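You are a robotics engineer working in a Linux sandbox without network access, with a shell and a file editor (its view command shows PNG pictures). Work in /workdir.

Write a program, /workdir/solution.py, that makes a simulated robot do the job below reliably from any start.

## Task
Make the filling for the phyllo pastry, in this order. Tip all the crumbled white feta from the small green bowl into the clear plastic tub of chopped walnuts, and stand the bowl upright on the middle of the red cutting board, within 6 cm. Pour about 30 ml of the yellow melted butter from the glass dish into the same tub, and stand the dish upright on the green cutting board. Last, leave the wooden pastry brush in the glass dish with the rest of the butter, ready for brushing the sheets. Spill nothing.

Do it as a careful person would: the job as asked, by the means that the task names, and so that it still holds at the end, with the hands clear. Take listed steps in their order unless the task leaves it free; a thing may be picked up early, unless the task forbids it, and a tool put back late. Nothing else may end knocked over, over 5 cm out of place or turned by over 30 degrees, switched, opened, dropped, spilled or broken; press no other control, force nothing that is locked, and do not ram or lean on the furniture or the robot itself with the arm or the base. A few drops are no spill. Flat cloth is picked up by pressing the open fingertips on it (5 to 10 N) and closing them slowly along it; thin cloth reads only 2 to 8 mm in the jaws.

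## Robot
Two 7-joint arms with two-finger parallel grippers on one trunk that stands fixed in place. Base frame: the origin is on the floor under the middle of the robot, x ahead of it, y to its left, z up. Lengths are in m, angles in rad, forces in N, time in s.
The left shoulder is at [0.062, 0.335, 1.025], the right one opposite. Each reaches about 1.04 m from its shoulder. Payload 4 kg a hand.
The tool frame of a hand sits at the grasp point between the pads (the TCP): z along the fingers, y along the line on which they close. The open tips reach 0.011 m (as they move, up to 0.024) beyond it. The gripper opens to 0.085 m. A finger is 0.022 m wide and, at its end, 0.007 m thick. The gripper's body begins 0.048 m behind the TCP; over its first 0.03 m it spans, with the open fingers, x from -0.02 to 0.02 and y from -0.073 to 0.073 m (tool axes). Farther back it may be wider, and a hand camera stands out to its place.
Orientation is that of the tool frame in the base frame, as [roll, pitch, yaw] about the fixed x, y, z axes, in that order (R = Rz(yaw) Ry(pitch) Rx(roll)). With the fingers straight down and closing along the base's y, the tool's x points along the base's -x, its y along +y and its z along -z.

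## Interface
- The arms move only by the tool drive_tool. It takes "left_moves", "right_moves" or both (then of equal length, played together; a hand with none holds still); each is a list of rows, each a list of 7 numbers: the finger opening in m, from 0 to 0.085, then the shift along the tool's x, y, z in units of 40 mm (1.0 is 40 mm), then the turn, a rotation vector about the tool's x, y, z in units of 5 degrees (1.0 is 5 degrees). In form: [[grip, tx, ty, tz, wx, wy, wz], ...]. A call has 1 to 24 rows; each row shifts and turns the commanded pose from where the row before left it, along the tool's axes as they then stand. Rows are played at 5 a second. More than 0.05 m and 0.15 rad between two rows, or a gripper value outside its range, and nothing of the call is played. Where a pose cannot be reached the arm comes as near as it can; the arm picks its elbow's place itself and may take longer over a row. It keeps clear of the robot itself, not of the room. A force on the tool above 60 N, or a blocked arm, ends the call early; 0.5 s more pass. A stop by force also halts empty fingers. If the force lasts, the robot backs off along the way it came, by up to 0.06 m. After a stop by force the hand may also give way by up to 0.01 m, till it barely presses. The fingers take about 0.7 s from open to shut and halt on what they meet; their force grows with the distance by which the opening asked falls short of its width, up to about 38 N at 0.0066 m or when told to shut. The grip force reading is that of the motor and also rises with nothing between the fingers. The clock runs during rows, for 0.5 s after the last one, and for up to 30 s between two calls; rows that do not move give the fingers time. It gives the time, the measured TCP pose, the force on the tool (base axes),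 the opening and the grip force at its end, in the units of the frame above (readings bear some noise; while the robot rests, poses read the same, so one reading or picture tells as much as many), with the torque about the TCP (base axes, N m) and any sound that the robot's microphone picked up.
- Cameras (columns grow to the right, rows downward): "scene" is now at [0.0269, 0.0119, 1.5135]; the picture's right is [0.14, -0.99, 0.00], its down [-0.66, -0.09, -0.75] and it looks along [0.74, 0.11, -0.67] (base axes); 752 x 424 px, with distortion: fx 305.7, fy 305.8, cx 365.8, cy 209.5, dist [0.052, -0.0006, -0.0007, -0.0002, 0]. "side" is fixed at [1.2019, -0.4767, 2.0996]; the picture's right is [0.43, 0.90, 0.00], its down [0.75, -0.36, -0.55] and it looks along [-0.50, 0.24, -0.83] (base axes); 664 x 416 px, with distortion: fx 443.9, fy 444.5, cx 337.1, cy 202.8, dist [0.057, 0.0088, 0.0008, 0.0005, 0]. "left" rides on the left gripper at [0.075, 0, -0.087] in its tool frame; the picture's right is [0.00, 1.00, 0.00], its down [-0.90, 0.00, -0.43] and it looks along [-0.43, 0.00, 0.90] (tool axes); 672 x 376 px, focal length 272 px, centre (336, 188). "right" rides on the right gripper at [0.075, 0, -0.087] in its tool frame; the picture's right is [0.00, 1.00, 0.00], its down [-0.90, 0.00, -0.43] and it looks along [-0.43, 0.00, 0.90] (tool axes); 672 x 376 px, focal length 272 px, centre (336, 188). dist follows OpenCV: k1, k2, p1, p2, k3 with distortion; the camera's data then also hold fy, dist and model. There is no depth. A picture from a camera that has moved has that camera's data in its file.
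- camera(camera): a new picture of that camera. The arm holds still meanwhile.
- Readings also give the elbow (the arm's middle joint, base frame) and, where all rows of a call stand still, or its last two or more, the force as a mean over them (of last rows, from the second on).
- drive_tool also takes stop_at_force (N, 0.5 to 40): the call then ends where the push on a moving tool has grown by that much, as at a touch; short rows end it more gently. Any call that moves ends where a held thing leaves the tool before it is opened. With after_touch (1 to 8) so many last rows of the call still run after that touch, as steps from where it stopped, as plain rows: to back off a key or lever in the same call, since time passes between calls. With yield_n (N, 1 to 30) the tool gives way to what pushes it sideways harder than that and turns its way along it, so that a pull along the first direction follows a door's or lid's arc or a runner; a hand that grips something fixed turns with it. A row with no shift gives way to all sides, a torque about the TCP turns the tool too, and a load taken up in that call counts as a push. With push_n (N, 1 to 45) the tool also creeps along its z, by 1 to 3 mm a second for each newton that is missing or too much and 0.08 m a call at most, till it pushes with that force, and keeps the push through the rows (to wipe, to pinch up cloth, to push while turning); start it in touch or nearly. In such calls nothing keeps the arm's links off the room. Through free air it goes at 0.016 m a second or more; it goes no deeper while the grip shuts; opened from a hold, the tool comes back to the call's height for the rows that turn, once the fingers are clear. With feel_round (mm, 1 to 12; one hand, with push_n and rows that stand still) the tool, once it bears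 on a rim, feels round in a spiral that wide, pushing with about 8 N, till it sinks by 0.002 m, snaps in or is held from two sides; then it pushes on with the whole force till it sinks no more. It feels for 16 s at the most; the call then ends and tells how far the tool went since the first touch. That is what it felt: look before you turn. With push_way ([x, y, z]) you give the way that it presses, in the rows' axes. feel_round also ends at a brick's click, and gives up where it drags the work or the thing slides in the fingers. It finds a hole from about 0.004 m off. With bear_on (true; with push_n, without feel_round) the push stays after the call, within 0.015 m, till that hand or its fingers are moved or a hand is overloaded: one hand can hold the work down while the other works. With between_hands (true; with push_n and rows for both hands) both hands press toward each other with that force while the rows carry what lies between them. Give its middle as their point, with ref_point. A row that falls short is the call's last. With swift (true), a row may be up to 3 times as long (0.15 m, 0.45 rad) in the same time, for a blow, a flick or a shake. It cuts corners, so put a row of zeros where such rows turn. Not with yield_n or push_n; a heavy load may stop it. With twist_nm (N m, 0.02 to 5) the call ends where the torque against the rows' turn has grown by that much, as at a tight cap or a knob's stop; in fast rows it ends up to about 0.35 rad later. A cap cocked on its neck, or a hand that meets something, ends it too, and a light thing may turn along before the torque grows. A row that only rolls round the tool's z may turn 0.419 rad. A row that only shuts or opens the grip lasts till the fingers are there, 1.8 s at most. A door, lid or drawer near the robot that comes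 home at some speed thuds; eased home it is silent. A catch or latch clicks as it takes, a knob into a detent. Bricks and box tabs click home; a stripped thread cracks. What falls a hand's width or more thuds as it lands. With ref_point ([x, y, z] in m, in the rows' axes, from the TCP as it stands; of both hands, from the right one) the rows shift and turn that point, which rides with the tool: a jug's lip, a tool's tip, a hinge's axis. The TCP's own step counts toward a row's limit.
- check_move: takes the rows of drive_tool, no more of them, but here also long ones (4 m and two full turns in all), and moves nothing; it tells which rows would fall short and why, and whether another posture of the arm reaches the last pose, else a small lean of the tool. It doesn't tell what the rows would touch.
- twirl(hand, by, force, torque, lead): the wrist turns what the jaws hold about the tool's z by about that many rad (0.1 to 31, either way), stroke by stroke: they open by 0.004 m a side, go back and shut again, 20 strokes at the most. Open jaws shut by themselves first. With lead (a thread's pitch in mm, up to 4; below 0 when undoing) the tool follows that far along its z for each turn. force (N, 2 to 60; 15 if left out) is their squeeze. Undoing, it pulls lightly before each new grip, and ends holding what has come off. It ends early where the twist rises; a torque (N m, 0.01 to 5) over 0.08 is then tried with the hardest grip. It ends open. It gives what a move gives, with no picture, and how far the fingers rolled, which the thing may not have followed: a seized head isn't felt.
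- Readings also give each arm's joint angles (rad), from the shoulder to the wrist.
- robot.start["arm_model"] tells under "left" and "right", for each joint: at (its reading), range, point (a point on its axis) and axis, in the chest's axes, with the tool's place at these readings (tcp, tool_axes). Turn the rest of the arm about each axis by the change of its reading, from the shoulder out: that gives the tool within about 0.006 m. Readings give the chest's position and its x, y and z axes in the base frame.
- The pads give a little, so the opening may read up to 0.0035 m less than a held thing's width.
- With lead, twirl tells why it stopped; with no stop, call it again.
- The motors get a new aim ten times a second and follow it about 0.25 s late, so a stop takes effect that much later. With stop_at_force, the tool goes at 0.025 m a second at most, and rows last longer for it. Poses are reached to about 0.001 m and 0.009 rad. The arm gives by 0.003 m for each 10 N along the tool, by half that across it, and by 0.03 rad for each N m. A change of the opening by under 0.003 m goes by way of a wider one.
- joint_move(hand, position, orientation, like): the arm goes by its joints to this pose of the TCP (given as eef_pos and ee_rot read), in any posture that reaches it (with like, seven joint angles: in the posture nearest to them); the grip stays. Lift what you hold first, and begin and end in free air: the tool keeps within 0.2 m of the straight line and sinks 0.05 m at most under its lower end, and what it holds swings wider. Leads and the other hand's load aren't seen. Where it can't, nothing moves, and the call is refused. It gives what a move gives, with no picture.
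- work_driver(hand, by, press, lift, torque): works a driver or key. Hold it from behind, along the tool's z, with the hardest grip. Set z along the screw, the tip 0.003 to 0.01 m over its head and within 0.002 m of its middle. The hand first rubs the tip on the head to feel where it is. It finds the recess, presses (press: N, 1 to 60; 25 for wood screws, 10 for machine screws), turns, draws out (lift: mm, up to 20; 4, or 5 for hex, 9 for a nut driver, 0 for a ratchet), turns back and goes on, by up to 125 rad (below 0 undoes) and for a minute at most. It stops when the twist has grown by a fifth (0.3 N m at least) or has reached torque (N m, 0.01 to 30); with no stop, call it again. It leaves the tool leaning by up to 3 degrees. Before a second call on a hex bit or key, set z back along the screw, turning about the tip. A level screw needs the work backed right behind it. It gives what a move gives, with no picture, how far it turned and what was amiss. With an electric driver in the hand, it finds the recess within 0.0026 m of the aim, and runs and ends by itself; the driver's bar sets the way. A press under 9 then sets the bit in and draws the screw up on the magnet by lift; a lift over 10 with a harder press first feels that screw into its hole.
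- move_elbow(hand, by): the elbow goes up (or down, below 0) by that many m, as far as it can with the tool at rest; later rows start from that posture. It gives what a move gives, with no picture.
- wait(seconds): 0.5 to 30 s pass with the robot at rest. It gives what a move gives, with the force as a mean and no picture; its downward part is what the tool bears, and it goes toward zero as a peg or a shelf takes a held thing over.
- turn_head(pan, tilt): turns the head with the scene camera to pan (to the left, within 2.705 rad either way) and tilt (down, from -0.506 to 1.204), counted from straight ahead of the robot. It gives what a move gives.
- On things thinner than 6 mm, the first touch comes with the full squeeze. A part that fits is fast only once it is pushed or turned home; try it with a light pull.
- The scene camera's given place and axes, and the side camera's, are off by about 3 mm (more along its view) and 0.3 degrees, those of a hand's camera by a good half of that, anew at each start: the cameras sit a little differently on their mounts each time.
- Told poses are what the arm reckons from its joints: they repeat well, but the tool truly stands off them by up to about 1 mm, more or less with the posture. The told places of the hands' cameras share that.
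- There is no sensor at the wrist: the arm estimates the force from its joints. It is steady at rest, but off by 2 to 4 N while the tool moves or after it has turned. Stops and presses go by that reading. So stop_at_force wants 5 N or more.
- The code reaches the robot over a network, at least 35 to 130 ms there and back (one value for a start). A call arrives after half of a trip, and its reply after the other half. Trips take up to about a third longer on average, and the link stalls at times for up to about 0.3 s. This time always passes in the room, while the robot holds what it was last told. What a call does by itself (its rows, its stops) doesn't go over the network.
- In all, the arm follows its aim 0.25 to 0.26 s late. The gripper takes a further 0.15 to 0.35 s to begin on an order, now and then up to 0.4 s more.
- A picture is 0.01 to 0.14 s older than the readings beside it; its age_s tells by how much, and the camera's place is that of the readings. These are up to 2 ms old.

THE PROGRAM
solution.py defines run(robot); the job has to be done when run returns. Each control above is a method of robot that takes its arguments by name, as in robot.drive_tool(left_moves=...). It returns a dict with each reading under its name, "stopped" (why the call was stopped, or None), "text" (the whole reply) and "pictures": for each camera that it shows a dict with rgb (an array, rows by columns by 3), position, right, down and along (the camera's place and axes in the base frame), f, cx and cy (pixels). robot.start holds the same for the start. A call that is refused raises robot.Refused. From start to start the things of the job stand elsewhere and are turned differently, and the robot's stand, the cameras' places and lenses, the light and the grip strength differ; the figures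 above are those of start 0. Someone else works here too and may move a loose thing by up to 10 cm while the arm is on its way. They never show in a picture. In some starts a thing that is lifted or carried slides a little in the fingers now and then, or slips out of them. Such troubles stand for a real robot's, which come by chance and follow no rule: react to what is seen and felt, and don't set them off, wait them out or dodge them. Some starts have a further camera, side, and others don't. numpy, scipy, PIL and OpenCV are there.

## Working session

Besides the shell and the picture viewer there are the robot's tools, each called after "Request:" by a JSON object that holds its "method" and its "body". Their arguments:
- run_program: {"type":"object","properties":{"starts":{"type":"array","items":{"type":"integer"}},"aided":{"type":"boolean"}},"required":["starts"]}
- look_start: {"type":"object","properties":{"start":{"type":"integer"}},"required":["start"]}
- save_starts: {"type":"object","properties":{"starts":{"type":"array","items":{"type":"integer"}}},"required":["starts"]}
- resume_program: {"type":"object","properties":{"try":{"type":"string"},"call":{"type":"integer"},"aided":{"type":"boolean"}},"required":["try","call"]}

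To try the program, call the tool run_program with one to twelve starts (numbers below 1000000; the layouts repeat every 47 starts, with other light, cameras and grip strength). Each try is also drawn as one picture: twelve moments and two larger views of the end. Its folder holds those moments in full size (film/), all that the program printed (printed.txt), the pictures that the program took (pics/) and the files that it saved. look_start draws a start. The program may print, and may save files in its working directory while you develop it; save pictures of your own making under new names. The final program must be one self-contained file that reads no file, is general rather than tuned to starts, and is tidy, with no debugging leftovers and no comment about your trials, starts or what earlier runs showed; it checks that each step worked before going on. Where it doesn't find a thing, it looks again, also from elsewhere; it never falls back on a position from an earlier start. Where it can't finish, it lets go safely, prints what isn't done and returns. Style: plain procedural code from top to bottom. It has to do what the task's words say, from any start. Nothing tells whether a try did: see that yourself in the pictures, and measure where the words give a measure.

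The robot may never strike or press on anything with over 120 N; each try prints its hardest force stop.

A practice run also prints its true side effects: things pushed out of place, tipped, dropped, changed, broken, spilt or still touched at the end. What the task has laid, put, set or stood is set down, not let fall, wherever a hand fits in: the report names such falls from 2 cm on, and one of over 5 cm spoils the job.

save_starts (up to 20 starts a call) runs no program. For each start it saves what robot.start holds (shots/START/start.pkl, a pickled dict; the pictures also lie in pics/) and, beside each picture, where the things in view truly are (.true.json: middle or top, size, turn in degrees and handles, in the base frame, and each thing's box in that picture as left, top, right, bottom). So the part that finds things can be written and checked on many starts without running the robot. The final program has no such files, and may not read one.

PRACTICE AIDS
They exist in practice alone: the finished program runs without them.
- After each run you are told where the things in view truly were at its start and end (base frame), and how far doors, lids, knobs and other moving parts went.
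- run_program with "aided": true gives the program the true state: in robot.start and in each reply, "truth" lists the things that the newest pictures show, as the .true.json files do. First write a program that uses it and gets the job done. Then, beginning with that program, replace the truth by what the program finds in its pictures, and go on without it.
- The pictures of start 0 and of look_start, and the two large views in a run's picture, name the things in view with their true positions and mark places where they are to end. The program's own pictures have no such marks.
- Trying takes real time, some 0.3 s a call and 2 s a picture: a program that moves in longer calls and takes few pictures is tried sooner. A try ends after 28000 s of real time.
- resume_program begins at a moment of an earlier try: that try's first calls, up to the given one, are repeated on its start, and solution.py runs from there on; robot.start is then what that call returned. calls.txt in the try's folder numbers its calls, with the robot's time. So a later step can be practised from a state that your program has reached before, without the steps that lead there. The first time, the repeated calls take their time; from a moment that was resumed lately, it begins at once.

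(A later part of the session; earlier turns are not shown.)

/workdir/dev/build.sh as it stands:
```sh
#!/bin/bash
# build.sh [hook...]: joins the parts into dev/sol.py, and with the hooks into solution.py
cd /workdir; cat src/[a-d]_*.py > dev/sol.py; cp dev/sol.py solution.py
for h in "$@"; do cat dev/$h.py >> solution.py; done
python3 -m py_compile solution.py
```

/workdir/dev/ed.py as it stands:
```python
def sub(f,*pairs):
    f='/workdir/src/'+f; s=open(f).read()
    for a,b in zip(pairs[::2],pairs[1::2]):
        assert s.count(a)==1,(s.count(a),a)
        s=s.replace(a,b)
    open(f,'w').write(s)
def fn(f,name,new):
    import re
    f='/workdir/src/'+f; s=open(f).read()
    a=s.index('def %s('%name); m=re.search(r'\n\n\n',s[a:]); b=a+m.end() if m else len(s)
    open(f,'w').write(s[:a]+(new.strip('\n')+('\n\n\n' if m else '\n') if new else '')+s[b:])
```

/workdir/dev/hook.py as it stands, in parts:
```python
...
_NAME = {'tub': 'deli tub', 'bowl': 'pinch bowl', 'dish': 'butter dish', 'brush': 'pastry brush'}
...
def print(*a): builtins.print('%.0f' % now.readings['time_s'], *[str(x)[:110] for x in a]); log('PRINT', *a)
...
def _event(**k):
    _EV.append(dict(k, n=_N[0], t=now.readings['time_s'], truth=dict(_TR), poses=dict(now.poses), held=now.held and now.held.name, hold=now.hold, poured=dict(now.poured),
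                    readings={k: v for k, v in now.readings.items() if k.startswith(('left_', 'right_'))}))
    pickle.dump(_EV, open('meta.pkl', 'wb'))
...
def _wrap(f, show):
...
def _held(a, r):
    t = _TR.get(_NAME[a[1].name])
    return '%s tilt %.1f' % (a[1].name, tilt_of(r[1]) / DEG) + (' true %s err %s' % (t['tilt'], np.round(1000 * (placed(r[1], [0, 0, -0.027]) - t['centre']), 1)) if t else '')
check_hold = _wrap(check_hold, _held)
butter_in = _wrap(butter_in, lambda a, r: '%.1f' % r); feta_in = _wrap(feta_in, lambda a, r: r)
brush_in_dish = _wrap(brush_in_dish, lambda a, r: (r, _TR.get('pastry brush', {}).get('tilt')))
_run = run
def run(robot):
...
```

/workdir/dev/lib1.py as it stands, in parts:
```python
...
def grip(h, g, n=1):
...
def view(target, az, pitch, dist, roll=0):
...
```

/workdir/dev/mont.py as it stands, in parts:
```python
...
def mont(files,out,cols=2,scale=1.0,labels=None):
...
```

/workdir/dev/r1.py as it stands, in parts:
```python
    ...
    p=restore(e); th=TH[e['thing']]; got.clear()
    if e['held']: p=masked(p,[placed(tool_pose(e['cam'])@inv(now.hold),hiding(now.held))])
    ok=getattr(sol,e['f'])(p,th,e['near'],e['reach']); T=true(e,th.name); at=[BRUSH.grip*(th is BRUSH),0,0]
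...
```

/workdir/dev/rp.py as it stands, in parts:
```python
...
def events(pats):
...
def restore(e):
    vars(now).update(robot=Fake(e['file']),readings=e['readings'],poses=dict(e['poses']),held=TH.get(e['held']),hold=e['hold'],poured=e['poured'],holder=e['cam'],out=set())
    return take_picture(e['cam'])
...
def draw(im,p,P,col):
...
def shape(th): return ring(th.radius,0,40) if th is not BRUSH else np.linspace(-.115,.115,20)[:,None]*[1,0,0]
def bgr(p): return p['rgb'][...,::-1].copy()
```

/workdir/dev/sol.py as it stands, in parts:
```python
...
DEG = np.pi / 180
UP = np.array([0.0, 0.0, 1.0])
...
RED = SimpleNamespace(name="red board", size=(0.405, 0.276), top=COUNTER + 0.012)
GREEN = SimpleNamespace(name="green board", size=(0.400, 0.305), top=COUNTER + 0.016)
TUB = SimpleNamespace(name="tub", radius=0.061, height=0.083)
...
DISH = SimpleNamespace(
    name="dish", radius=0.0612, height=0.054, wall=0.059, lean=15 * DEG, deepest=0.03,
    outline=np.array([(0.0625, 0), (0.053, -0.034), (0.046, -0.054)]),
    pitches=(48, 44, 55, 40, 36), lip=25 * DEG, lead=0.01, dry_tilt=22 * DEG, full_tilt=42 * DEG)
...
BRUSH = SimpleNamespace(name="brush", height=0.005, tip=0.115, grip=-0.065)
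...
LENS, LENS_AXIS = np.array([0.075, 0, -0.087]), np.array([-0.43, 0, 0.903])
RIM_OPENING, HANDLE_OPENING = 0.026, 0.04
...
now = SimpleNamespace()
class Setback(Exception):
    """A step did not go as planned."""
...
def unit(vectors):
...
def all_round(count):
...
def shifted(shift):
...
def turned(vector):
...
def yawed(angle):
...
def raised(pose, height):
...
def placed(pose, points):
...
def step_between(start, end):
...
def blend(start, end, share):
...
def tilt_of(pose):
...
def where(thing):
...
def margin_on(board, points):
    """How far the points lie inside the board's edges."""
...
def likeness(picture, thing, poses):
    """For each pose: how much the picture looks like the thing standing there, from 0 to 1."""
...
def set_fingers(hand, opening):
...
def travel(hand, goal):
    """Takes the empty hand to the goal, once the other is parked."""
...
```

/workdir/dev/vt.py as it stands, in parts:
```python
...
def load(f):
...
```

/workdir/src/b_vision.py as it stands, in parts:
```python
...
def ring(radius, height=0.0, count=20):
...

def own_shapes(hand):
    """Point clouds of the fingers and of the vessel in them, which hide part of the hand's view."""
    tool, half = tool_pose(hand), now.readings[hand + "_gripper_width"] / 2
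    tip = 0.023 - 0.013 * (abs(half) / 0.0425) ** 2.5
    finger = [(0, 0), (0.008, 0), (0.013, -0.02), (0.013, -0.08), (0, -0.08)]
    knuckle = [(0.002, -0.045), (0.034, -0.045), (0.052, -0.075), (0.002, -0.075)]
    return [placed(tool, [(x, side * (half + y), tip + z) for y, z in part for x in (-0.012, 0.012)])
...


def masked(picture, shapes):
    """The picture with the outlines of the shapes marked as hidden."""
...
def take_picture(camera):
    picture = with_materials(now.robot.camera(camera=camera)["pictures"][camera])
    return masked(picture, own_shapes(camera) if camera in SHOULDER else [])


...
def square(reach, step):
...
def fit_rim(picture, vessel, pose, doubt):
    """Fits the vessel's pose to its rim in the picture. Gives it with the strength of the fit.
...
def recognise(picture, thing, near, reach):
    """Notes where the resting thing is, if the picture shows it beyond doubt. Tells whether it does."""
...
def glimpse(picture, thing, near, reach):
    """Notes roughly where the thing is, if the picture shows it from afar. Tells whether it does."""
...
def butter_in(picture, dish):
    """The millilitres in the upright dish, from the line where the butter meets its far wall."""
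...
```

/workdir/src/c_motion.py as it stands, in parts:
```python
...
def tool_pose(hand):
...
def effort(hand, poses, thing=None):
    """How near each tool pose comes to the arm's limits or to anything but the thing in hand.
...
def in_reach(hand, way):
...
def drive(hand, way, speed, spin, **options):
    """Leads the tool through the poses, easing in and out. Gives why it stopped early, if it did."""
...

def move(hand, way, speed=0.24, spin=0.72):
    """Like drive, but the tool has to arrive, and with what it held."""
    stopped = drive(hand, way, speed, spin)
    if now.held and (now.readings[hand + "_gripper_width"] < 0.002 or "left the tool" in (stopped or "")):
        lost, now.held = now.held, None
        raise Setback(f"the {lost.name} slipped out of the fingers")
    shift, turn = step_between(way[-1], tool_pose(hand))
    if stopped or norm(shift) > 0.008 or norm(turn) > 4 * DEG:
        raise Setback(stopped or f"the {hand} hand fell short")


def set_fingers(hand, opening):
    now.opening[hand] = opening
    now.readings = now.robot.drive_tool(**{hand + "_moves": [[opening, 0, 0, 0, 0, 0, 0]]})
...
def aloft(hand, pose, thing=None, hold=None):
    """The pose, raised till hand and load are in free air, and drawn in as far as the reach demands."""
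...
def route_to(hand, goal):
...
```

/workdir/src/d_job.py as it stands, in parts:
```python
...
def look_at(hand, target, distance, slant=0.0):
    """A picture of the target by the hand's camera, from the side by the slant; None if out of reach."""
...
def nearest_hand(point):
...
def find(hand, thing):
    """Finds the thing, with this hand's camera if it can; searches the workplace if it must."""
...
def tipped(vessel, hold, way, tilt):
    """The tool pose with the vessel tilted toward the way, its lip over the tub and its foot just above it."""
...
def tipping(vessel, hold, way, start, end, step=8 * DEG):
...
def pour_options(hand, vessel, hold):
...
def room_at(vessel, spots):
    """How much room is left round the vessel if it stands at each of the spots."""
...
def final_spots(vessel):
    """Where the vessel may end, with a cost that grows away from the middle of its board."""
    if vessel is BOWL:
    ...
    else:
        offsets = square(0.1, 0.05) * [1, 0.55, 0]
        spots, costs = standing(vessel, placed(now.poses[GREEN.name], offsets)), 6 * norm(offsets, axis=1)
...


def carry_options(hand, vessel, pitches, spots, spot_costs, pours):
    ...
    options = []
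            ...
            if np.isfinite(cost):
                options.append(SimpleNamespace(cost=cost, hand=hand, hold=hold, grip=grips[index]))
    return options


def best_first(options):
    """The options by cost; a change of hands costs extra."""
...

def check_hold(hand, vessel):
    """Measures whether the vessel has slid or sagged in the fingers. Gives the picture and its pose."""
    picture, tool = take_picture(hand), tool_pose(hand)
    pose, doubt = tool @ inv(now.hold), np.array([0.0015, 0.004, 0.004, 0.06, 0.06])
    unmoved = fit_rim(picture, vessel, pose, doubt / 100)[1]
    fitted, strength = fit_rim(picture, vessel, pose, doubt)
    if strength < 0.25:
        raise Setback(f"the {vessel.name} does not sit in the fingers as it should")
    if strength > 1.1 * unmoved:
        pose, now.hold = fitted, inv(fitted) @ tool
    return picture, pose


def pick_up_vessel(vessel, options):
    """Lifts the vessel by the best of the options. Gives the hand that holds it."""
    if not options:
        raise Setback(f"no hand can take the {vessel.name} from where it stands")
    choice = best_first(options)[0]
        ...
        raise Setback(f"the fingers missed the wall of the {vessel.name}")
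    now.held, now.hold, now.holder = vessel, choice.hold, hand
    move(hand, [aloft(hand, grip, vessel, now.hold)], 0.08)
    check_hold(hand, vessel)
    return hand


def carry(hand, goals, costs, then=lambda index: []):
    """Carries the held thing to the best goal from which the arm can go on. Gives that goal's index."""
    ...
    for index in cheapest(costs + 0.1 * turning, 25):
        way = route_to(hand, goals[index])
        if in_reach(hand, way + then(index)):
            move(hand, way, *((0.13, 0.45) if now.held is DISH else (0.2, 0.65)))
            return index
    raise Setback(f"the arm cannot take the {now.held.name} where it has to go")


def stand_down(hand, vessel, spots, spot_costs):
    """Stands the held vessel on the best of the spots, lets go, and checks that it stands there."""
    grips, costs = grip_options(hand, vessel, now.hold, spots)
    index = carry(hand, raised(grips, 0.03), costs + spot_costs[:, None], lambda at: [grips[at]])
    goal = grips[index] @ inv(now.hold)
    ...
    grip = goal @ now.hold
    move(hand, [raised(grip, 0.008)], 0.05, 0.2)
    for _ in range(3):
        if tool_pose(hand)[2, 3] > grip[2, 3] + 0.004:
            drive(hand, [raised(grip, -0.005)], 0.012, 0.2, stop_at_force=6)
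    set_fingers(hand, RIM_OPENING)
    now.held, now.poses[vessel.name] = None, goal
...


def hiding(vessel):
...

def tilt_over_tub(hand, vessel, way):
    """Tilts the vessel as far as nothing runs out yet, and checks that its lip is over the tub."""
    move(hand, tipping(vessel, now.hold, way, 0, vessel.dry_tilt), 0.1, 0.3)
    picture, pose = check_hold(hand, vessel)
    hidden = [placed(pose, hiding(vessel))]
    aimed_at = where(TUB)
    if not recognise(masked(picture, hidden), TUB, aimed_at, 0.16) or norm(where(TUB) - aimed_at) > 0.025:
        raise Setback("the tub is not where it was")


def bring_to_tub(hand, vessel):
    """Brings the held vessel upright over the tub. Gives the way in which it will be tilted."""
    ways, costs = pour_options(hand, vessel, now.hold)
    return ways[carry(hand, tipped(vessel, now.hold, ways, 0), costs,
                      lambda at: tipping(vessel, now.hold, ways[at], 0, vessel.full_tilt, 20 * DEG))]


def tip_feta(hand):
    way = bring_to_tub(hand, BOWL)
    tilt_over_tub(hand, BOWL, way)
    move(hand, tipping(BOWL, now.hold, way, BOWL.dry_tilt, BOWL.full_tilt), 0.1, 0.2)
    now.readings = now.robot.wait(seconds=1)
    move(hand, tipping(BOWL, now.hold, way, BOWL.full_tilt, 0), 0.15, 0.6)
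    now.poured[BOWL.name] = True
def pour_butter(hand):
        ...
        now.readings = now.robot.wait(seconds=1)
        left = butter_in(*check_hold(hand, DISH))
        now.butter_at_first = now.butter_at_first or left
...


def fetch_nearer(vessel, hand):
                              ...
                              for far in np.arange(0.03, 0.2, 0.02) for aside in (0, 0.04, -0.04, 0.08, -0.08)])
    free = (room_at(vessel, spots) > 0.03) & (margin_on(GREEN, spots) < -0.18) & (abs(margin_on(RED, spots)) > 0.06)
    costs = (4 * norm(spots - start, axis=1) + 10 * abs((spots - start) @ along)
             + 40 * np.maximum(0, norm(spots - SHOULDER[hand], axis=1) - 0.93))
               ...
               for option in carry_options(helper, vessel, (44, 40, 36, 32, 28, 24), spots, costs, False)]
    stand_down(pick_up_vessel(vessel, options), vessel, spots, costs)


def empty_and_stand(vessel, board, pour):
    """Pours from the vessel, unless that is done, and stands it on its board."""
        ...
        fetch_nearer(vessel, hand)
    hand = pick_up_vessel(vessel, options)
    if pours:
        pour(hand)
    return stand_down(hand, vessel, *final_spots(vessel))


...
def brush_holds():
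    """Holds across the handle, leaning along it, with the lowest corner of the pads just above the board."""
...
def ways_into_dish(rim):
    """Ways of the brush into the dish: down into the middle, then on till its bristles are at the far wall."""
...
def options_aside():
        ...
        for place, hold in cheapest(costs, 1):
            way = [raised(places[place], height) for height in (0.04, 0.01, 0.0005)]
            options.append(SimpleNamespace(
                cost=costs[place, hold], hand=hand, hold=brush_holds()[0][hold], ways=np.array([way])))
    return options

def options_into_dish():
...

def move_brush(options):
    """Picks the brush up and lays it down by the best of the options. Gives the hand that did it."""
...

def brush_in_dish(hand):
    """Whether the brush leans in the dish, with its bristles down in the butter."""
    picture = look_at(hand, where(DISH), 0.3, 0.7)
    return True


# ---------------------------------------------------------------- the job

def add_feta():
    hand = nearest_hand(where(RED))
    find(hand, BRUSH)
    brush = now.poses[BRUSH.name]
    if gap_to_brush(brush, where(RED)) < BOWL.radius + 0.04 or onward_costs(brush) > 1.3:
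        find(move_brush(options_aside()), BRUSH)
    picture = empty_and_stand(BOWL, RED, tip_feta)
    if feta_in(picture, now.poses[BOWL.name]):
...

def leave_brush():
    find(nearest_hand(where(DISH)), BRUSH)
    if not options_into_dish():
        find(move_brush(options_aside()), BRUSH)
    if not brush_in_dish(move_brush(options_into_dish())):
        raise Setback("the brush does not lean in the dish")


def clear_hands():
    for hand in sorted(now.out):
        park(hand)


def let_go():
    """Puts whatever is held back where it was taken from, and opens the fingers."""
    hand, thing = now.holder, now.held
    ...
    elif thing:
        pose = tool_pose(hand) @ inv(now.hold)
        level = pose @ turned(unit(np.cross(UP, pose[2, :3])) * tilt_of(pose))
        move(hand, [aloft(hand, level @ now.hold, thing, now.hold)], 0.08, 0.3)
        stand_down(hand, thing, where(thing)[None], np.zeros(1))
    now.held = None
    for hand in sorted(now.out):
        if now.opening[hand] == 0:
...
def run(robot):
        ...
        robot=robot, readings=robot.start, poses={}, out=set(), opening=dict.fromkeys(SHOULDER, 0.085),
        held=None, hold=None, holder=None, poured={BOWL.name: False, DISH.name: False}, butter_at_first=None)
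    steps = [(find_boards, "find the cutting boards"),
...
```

```bash
cd /workdir/dev; cp -r ../src ../dev/src_v1; cat > e7.py <<'EOF'
from ed import *
fn('c_motion.py','move','''
def move(hand, way, speed=0.24, spin=0.72):
    """Like drive, but the tool has to come to rest at the end of the way, and with what it held."""
    stopped = drive(hand, way, speed, spin)
    if not stopped and norm(step_between(way[-1], tool_pose(hand))[0]) > 0.003:
        now.readings = now.robot.wait(seconds=1)
    if now.held and (now.readings[hand + "_gripper_width"] < 0.002 or "left the tool" in (stopped or "")):
        lost, now.held = now.held, None
        raise Setback(f"the {lost.name} slipped out of the fingers")
    shift, turn = step_between(way[-1], tool_pose(hand))
    if stopped or norm(shift) > 0.012 or norm(turn) > 4 * DEG:
        raise Setback(stopped or f"the {hand} hand fell short")
''')
fn('d_job.py','check_hold','''
def check_hold(hand, vessel):
    """Measures how the vessel sits in the fingers, as it may sag or slide. Gives the picture, if that shows it."""
    picture, tool = take_picture(hand), tool_pose(hand)
    pose, strength = fit_rim(picture, vessel, tool @ inv(now.first_hold), (0.0015, 0.004, 0.004, 0.06, 0.06))
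    if strength < 0.2:
        return None
    now.hold = inv(pose) @ tool
    return picture


def insist_on_hold(hand, vessel):
    picture = check_hold(hand, vessel) or check_hold(hand, vessel)
    if not picture:
        raise Setback(f"the {vessel.name} does not sit in the fingers as it should")
    return picture, tool_pose(hand) @ inv(now.hold)
''')
sub('d_job.py','''    now.held, now.hold, now.holder = vessel, choice.hold, hand
    move(hand, [aloft(hand, grip, vessel, now.hold)], 0.08)
    check_hold(hand, vessel)
''','''    now.held, now.hold, now.first_hold, now.holder = vessel, choice.hold, choice.hold, hand
    move(hand, [blend(grip, aloft(hand, grip, vessel, now.hold), 0.2)], 0.03)
    insist_on_hold(hand, vessel)
''','"""Lifts the vessel by the best','"""Lifts the vessel a little by the best',
'''def carry(hand, goals, costs, then=lambda index: []):''','''def carry(hand, goals, costs, then=lambda index: [], straight=False):''',
'''        way = route_to(hand, goals[index])
        if in_reach(hand, way + then(index)):
            move(hand, way, *((0.13, 0.45) if now.held is DISH else (0.2, 0.65)))
''','''        way = [goals[index]] if straight else route_to(hand, goals[index])
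        if in_reach(hand, way + then(index)):
            move(hand, way, *((0.05, 0.2) if straight else (0.13, 0.45) if now.held is DISH else (0.2, 0.65)))
''',
'''def stand_down(hand, vessel, spots, spot_costs):''','''def stand_down(hand, vessel, spots, spot_costs, straight=False):''',
'''raised(grips, 0.03), costs + spot_costs[:, None], lambda at: [grips[at]])''','''raised(grips, 0.025), costs + spot_costs[:, None], lambda at: [grips[at]], straight)''',
'''    move(hand, [raised(grip, 0.008)], 0.05, 0.2)
    for _ in range(3):
        if tool_pose(hand)[2, 3] > grip[2, 3] + 0.004:
            drive(hand, [raised(grip, -0.005)], 0.012, 0.2, stop_at_force=6)
''','''    move(hand, [raised(grip, 0.012)], 0.04, 0.2)
    for _ in range(3):
        drive(hand, [raised(grip, -0.01)], 0.012, 0.2, stop_at_force=6)
        if tool_pose(hand)[2, 3] < grip[2, 3] + 0.008:
            break
''',
'''    free = (room_at(vessel, spots) > 0.03) & (margin_on(GREEN, spots) < -0.18) & (abs(margin_on(RED, spots)) > 0.06)
''','''    free = (room_at(vessel, spots) > 0.03) & (room_at(vessel, (start + spots) / 2) > 0.02)
    free &= (margin_on(GREEN, spots) < -0.18) & (abs(margin_on(RED, spots)) > 0.06)
''',
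'''vessel, spots, costs)


def empty''','''vessel, spots, costs, straight=True)


def empty''',
'''    hand = pick_up_vessel(vessel, options)
    if pours:''','''    hand = pick_up_vessel(vessel, options)
    move(hand, [aloft(hand, tool_pose(hand), vessel, now.hold)], 0.05)
    if pours:''',
'butter_in(*check_hold(hand, DISH))','butter_in(*insist_on_hold(hand, DISH))',
'held=None, hold=None, holder=None, poured','held=None, hold=None, first_hold=None, holder=None,\n        poured',
'offsets = square(0.1, 0.05) * [1, 0.55, 0]','offsets = square(0.1, 0.05) * [1.1, 0.6, 0]')
fn('d_job.py','hiding','')
fn('d_job.py','tilt_over_tub','''
def tilt_over_tub(hand, vessel, way):
    """Tilts the vessel as far as nothing runs out yet, and checks the hold once more."""
    move(hand, tipping(vessel, now.hold, way, 0, vessel.dry_tilt), 0.1, 0.3)
    insist_on_hold(hand, vessel)


def check_tub(hand, vessel):
    """Carries the vessel to the tub and looks past it, since the tub may have been moved meanwhile."""
    for height in (0, 0.1, 0.1):
        ways, costs = pour_options(hand, vessel, now.hold)
        poses = tipped(vessel, now.hold, ways, 0)
        in_view = poses @ inv(now.hold) @ [-vessel.radius - 0.02, 0.08 * np.sign(now.hold[1, 2]), 0, 1]
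        poses = shifted((where(TUB) - in_view[:, :3]) * [1, 1, 0] + height * UP) @ poses
        carry(hand, poses, effort(hand, poses, vessel) + np.minimum(costs, 2))
        picture, pose = insist_on_hold(hand, vessel)
        picture, expected = masked(picture, [placed(pose, ring(vessel.radius + 0.003))]), where(TUB)
        if not recognise(picture, TUB, expected, 0.16):
            glimpse(picture, TUB, expected, 0.16)
        elif norm(where(TUB) - expected) < 0.03:
            return
    raise Setback("the tub is not where it was")
''')
sub('d_job.py','''will be tilted."""
''','''will be tilted."""
    check_tub(hand, vessel)
''')
sub('b_vision.py','''def own_shapes(hand):
    """Point clouds of the fingers and of the vessel in them, which hide part of the hand's view."""''','''def finger_shapes(hand):
    """Point clouds of the fingers, which hide part of the hand's view."""''','own_shapes(camera)','finger_shapes(camera)')
EOF
python3 e7.py
python3 - <<'EOF'
f='/workdir/dev/hook.py'; s=open(f).read()
s=s.replace("""    t = _TR.get(_NAME[a[1].name])
    return '%s tilt""","""    t = _TR.get(_NAME[a[1].name])
    if not r: return 'WEAK'
    r = r, tool_pose(a[0]) @ inv(now.hold)
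    return '%s tilt""").replace("hold=now.hold, poured","hold=now.hold, first_hold=now.first_hold, poured")
open(f,'w').write(s)
f='/workdir/dev/rp.py'; s=open(f).read()
s=s.replace("hold=e['hold'],","hold=e['hold'],first_hold=e.get('first_hold'),"); open(f,'w').write(s)
f='/workdir/dev/r1.py'; s=open(f).read()
s=s.replace("hiding(now.held)","ring(now.held.radius+0.003)"); open(f,'w').write(s)
EOF
./build.sh hook; grep -h -A0 'butter_in' ../runs/014_*/log.txt | awk '{printf "%s:%s ",$1,$5}'; echo; python3 - <<'EOF'
from rp import *
ims=[];lab=[]
for e in events(['014*']):
    if e['f']=='brush_in_dish':
        p=load(e['file']); im=bgr(p); draw(im,p,placed(e['poses']['brush'],shape(BRUSH)),(255,0,255)); ims.append(im); lab.append(e['id'])
mont(ims,'m1.png',3,0.8,lab)
EOF
```

```text
127.7:121.6 --: 142.2:102.8 --: 157.6:88.2 --: 133.7:124.4 --: 148.5:104.7 --: 163.5:93.2 --: 129.8:141.0 --: 144.2:120.0 --: 159.1:114.5 --: 174.1:110.2 --: 130.0:116.0 --: 146.1:88.2 --: 123.8:141.0 --: 137.9:113.7 
```

View /workdir/dev/m1.png

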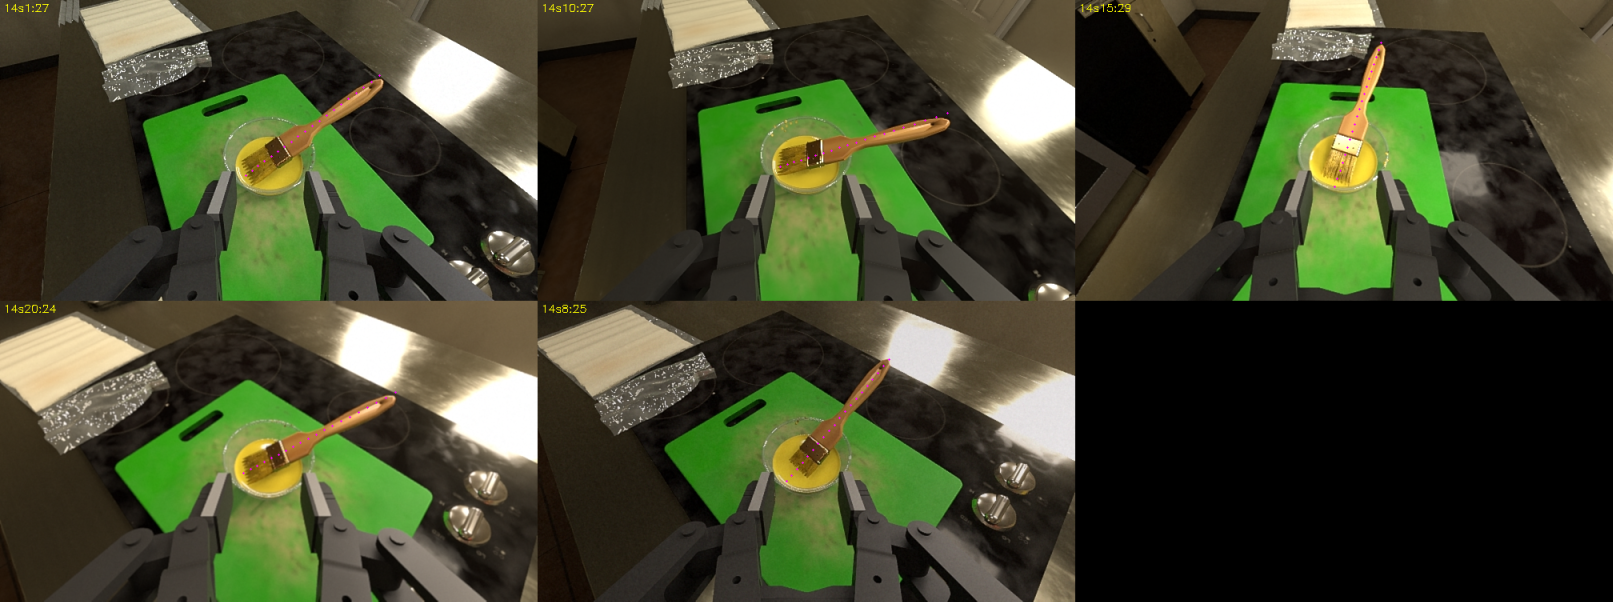

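```bash
cd /workdir/dev; cat > e8.py <<'EOF'
from ed import *
fn('d_job.py','check_tub','')
sub('d_job.py','''def stand_down(''','''def check_target(hand, target, turns, costs):
    """Carries the held thing to the target vessel and looks past it, as that may have been moved meanwhile.

    The tool is turned as in one of the given poses.
    """
    sight = unit(LENS_AXIS + [0.15, -0.5 if inv(now.hold)[1, 3] > 0 else 0.5, 0.07])
    outline = ring(0.03) * [4.5, 1, 1] if now.held is BRUSH else ring(now.held.radius + 0.005)
    for distance in (0.24, 0.33, 0.27):
        expected = where(target)
        views = shifted(expected - turns[:, :3, 3]) @ turns @ shifted(-LENS - distance * sight)
        carry(hand, views, effort(hand, views, now.held) + np.minimum(costs, 2))
        picture = masked(take_picture(hand), [placed(tool_pose(hand) @ inv(now.hold), outline)])
        if not recognise(picture, target, expected, 0.16):
            glimpse(picture, target, expected, 0.16)
        elif norm(where(target) - expected) < 0.03:
            return
    raise Setback(f"the {target.name} is not where it was")


def stand_down(''',
'''    check_tub(hand, vessel)
    ways, costs = pour_options(hand, vessel, now.hold)
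''','''    ways, costs = pour_options(hand, vessel, now.hold)
    check_target(hand, TUB, tipped(vessel, now.hold, ways, 0), costs)
    ways, costs = pour_options(hand, vessel, now.hold)
''',
'''cost=costs[place, hold], hand=hand, hold=brush_holds()[0][hold], ways=np.array([way])))''','''cost=costs[place, hold], hand=hand, hold=brush_holds()[0][hold], place=places[place]))''',
'''            way = [raised(places[place], height) for height in (0.04, 0.01, 0.0005)]
''','',
'''            options.append(SimpleNamespace(
                cost=costs[hold], hand=hand, hold=brush_holds()[0][hold], ways=ways_into_dish(where(DISH))))''',
'''            options.append(SimpleNamespace(cost=costs[hold], hand=hand, hold=brush_holds()[0][hold]))''',
'''        find(move_brush(options_aside()), BRUSH)
    picture''','''        put_brush_aside()
    picture''')
fn('d_job.py','move_brush','''
def check_brush_hold(hand):
    take_picture(hand)


def pick_up_brush(options):
    """Lifts the brush by the best of the options, and gives that option."""
    if not options:
        raise Setback("no hand can take the brush from where it lies")
    choice = best_first(options)[0]
    hand, hold, planned_at = choice.hand, choice.hold, where(BRUSH)
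    now.opening[hand] = HANDLE_OPENING
    travel(hand, raised(now.poses[BRUSH.name] @ hold, 0.05))
    if not recognise(take_picture(hand), BRUSH, planned_at, 0.04) or norm(where(BRUSH) - planned_at) > 0.02:
        raise Setback("the brush is not where it was")
    grip = now.poses[BRUSH.name] @ hold
    move(hand, [raised(grip, 0.03), grip], 0.05)
    if not 0.012 < set_fingers(hand, 0.0) < 0.028:
        raise Setback("the fingers missed the handle of the brush")
    now.held, now.hold, now.first_hold, now.holder = BRUSH, hold, hold, hand
    move(hand, [raised(grip, 0.05)], 0.06)
    check_brush_hold(hand)
    return choice


def lay_brush(hand, ways):
    """Lays the held brush down along the best of the ways, each of three poses, and draws the hand away."""
    grips = ways @ now.hold
    way = ways[carry(hand, grips[:, 0], effort(hand, grips).max(1), lambda at: list(grips[at]))]
    check_brush_hold(hand)
    move(hand, way[:2] @ now.hold, 0.07)
    move(hand, way[2:] @ now.hold, 0.03, 0.15)
    set_fingers(hand, HANDLE_OPENING)
    now.held, now.poses[BRUSH.name] = None, way[-1]
    clear = tool_pose(hand) @ shifted([0, 0, -0.045])
    drive(hand, [clear, raised(clear, 0.04)], 0.1, 0.3)


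def put_brush_aside():
    choice = pick_up_brush(options_aside())
    lay_brush(choice.hand, np.array([[raised(choice.place, height) for height in (0.04, 0.01, 0.0005)]]))
    find(choice.hand, BRUSH)
''')
fn('d_job.py','brush_in_dish','''
def brush_in_dish(hand):
    """Whether the brush is seen to lean in the dish, with its bristles down in the butter."""
    pivot = shifted(where(DISH))
    turns = pivot @ yawed(np.arange(-40, 41, 2) * DEG) @ inv(pivot) @ now.poses[BRUSH.name]
    poses = (turns[:, None] @ shifted(square(0.018, 0.003))).reshape(-1, 4, 4)
    for slant in (0.7, -0.7, 0):
        picture = look_at(hand, where(DISH), 0.32, slant)
        if picture and likeness(picture, BRUSH, poses).max() > 0.4:
            return True
    return False
''')
fn('d_job.py','leave_brush','''
def leave_brush():
    find(nearest_hand(where(DISH)), BRUSH)
    if not options_into_dish():
        put_brush_aside()
    hand = pick_up_brush(options_into_dish()).hand
    costs = effort(hand, ways_into_dish(where(DISH)) @ now.hold).max(1)
    check_target(hand, DISH, yawed(all_round(len(costs))) @ now.hold, costs)
    lay_brush(hand, ways_into_dish(where(DISH)))
    if not brush_in_dish(hand):
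        raise Setback("the brush does not lean in the dish")
''')
sub('d_job.py','''        pose = tool_pose(hand) @ inv(now.hold)
        level = pose @ turned(unit(np.cross(UP, pose[2, :3])) * tilt_of(pose))
        move(hand, [aloft(hand, level @ now.hold, thing, now.hold)], 0.08, 0.3)
        stand_down(hand, thing, where(thing)[None], np.zeros(1))
''','''        pose = tool_pose(hand) @ inv(now.hold)
        level = pose @ turned(unit(np.cross(UP, pose[2, :3])) * tilt_of(pose))
        drive(hand, [aloft(hand, level @ now.hold, thing, now.hold)], 0.05, 0.3)
        spots, costs = final_spots(thing)
        stand_down(hand, thing, np.vstack([where(thing), spots]), np.append(0, costs + 2))
''','"""Puts whatever is held back where it was taken from, and opens the fingers."""','"""Puts whatever is held back where it was taken from, or else on its board, and opens the fingers."""')
f='/workdir/dev/hook.py'; s=open(f).read()
s=s.replace("_run = run","check_brush_hold = _wrap(check_brush_hold, lambda a, r: r)\n_run = run"); open(f,'w').write(s)
EOF
python3 e8.py; ./build.sh hook; python3 -m pyflakes sol.py; python3 - <<'EOF'
from rp import *
for e in events(['014*']):
    if e['f']=='brush_in_dish':
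        p=restore(e); pivot = shifted(where(DISH))
        for off in (0,90,180,270):
            turns = pivot @ yawed((off+np.arange(-40, 41, 2)) * DEG) @ inv(pivot) @ now.poses[BRUSH.name]
            poses = (turns[:, None] @ shifted(square(0.018, 0.003))).reshape(-1, 4, 4)
            print('%.2f'%likeness(p,BRUSH,poses).max(),end=' ')
        print()
EOF
```

```text
0.75 0.14 0.16 0.26 
0.68 0.17 0.19 0.29 
0.78 0.22 0.31 0.24 
0.54 0.19 0.16 0.25 
0.55 0.20 0.18 0.22 
python3.13: No module named pyflakes
```

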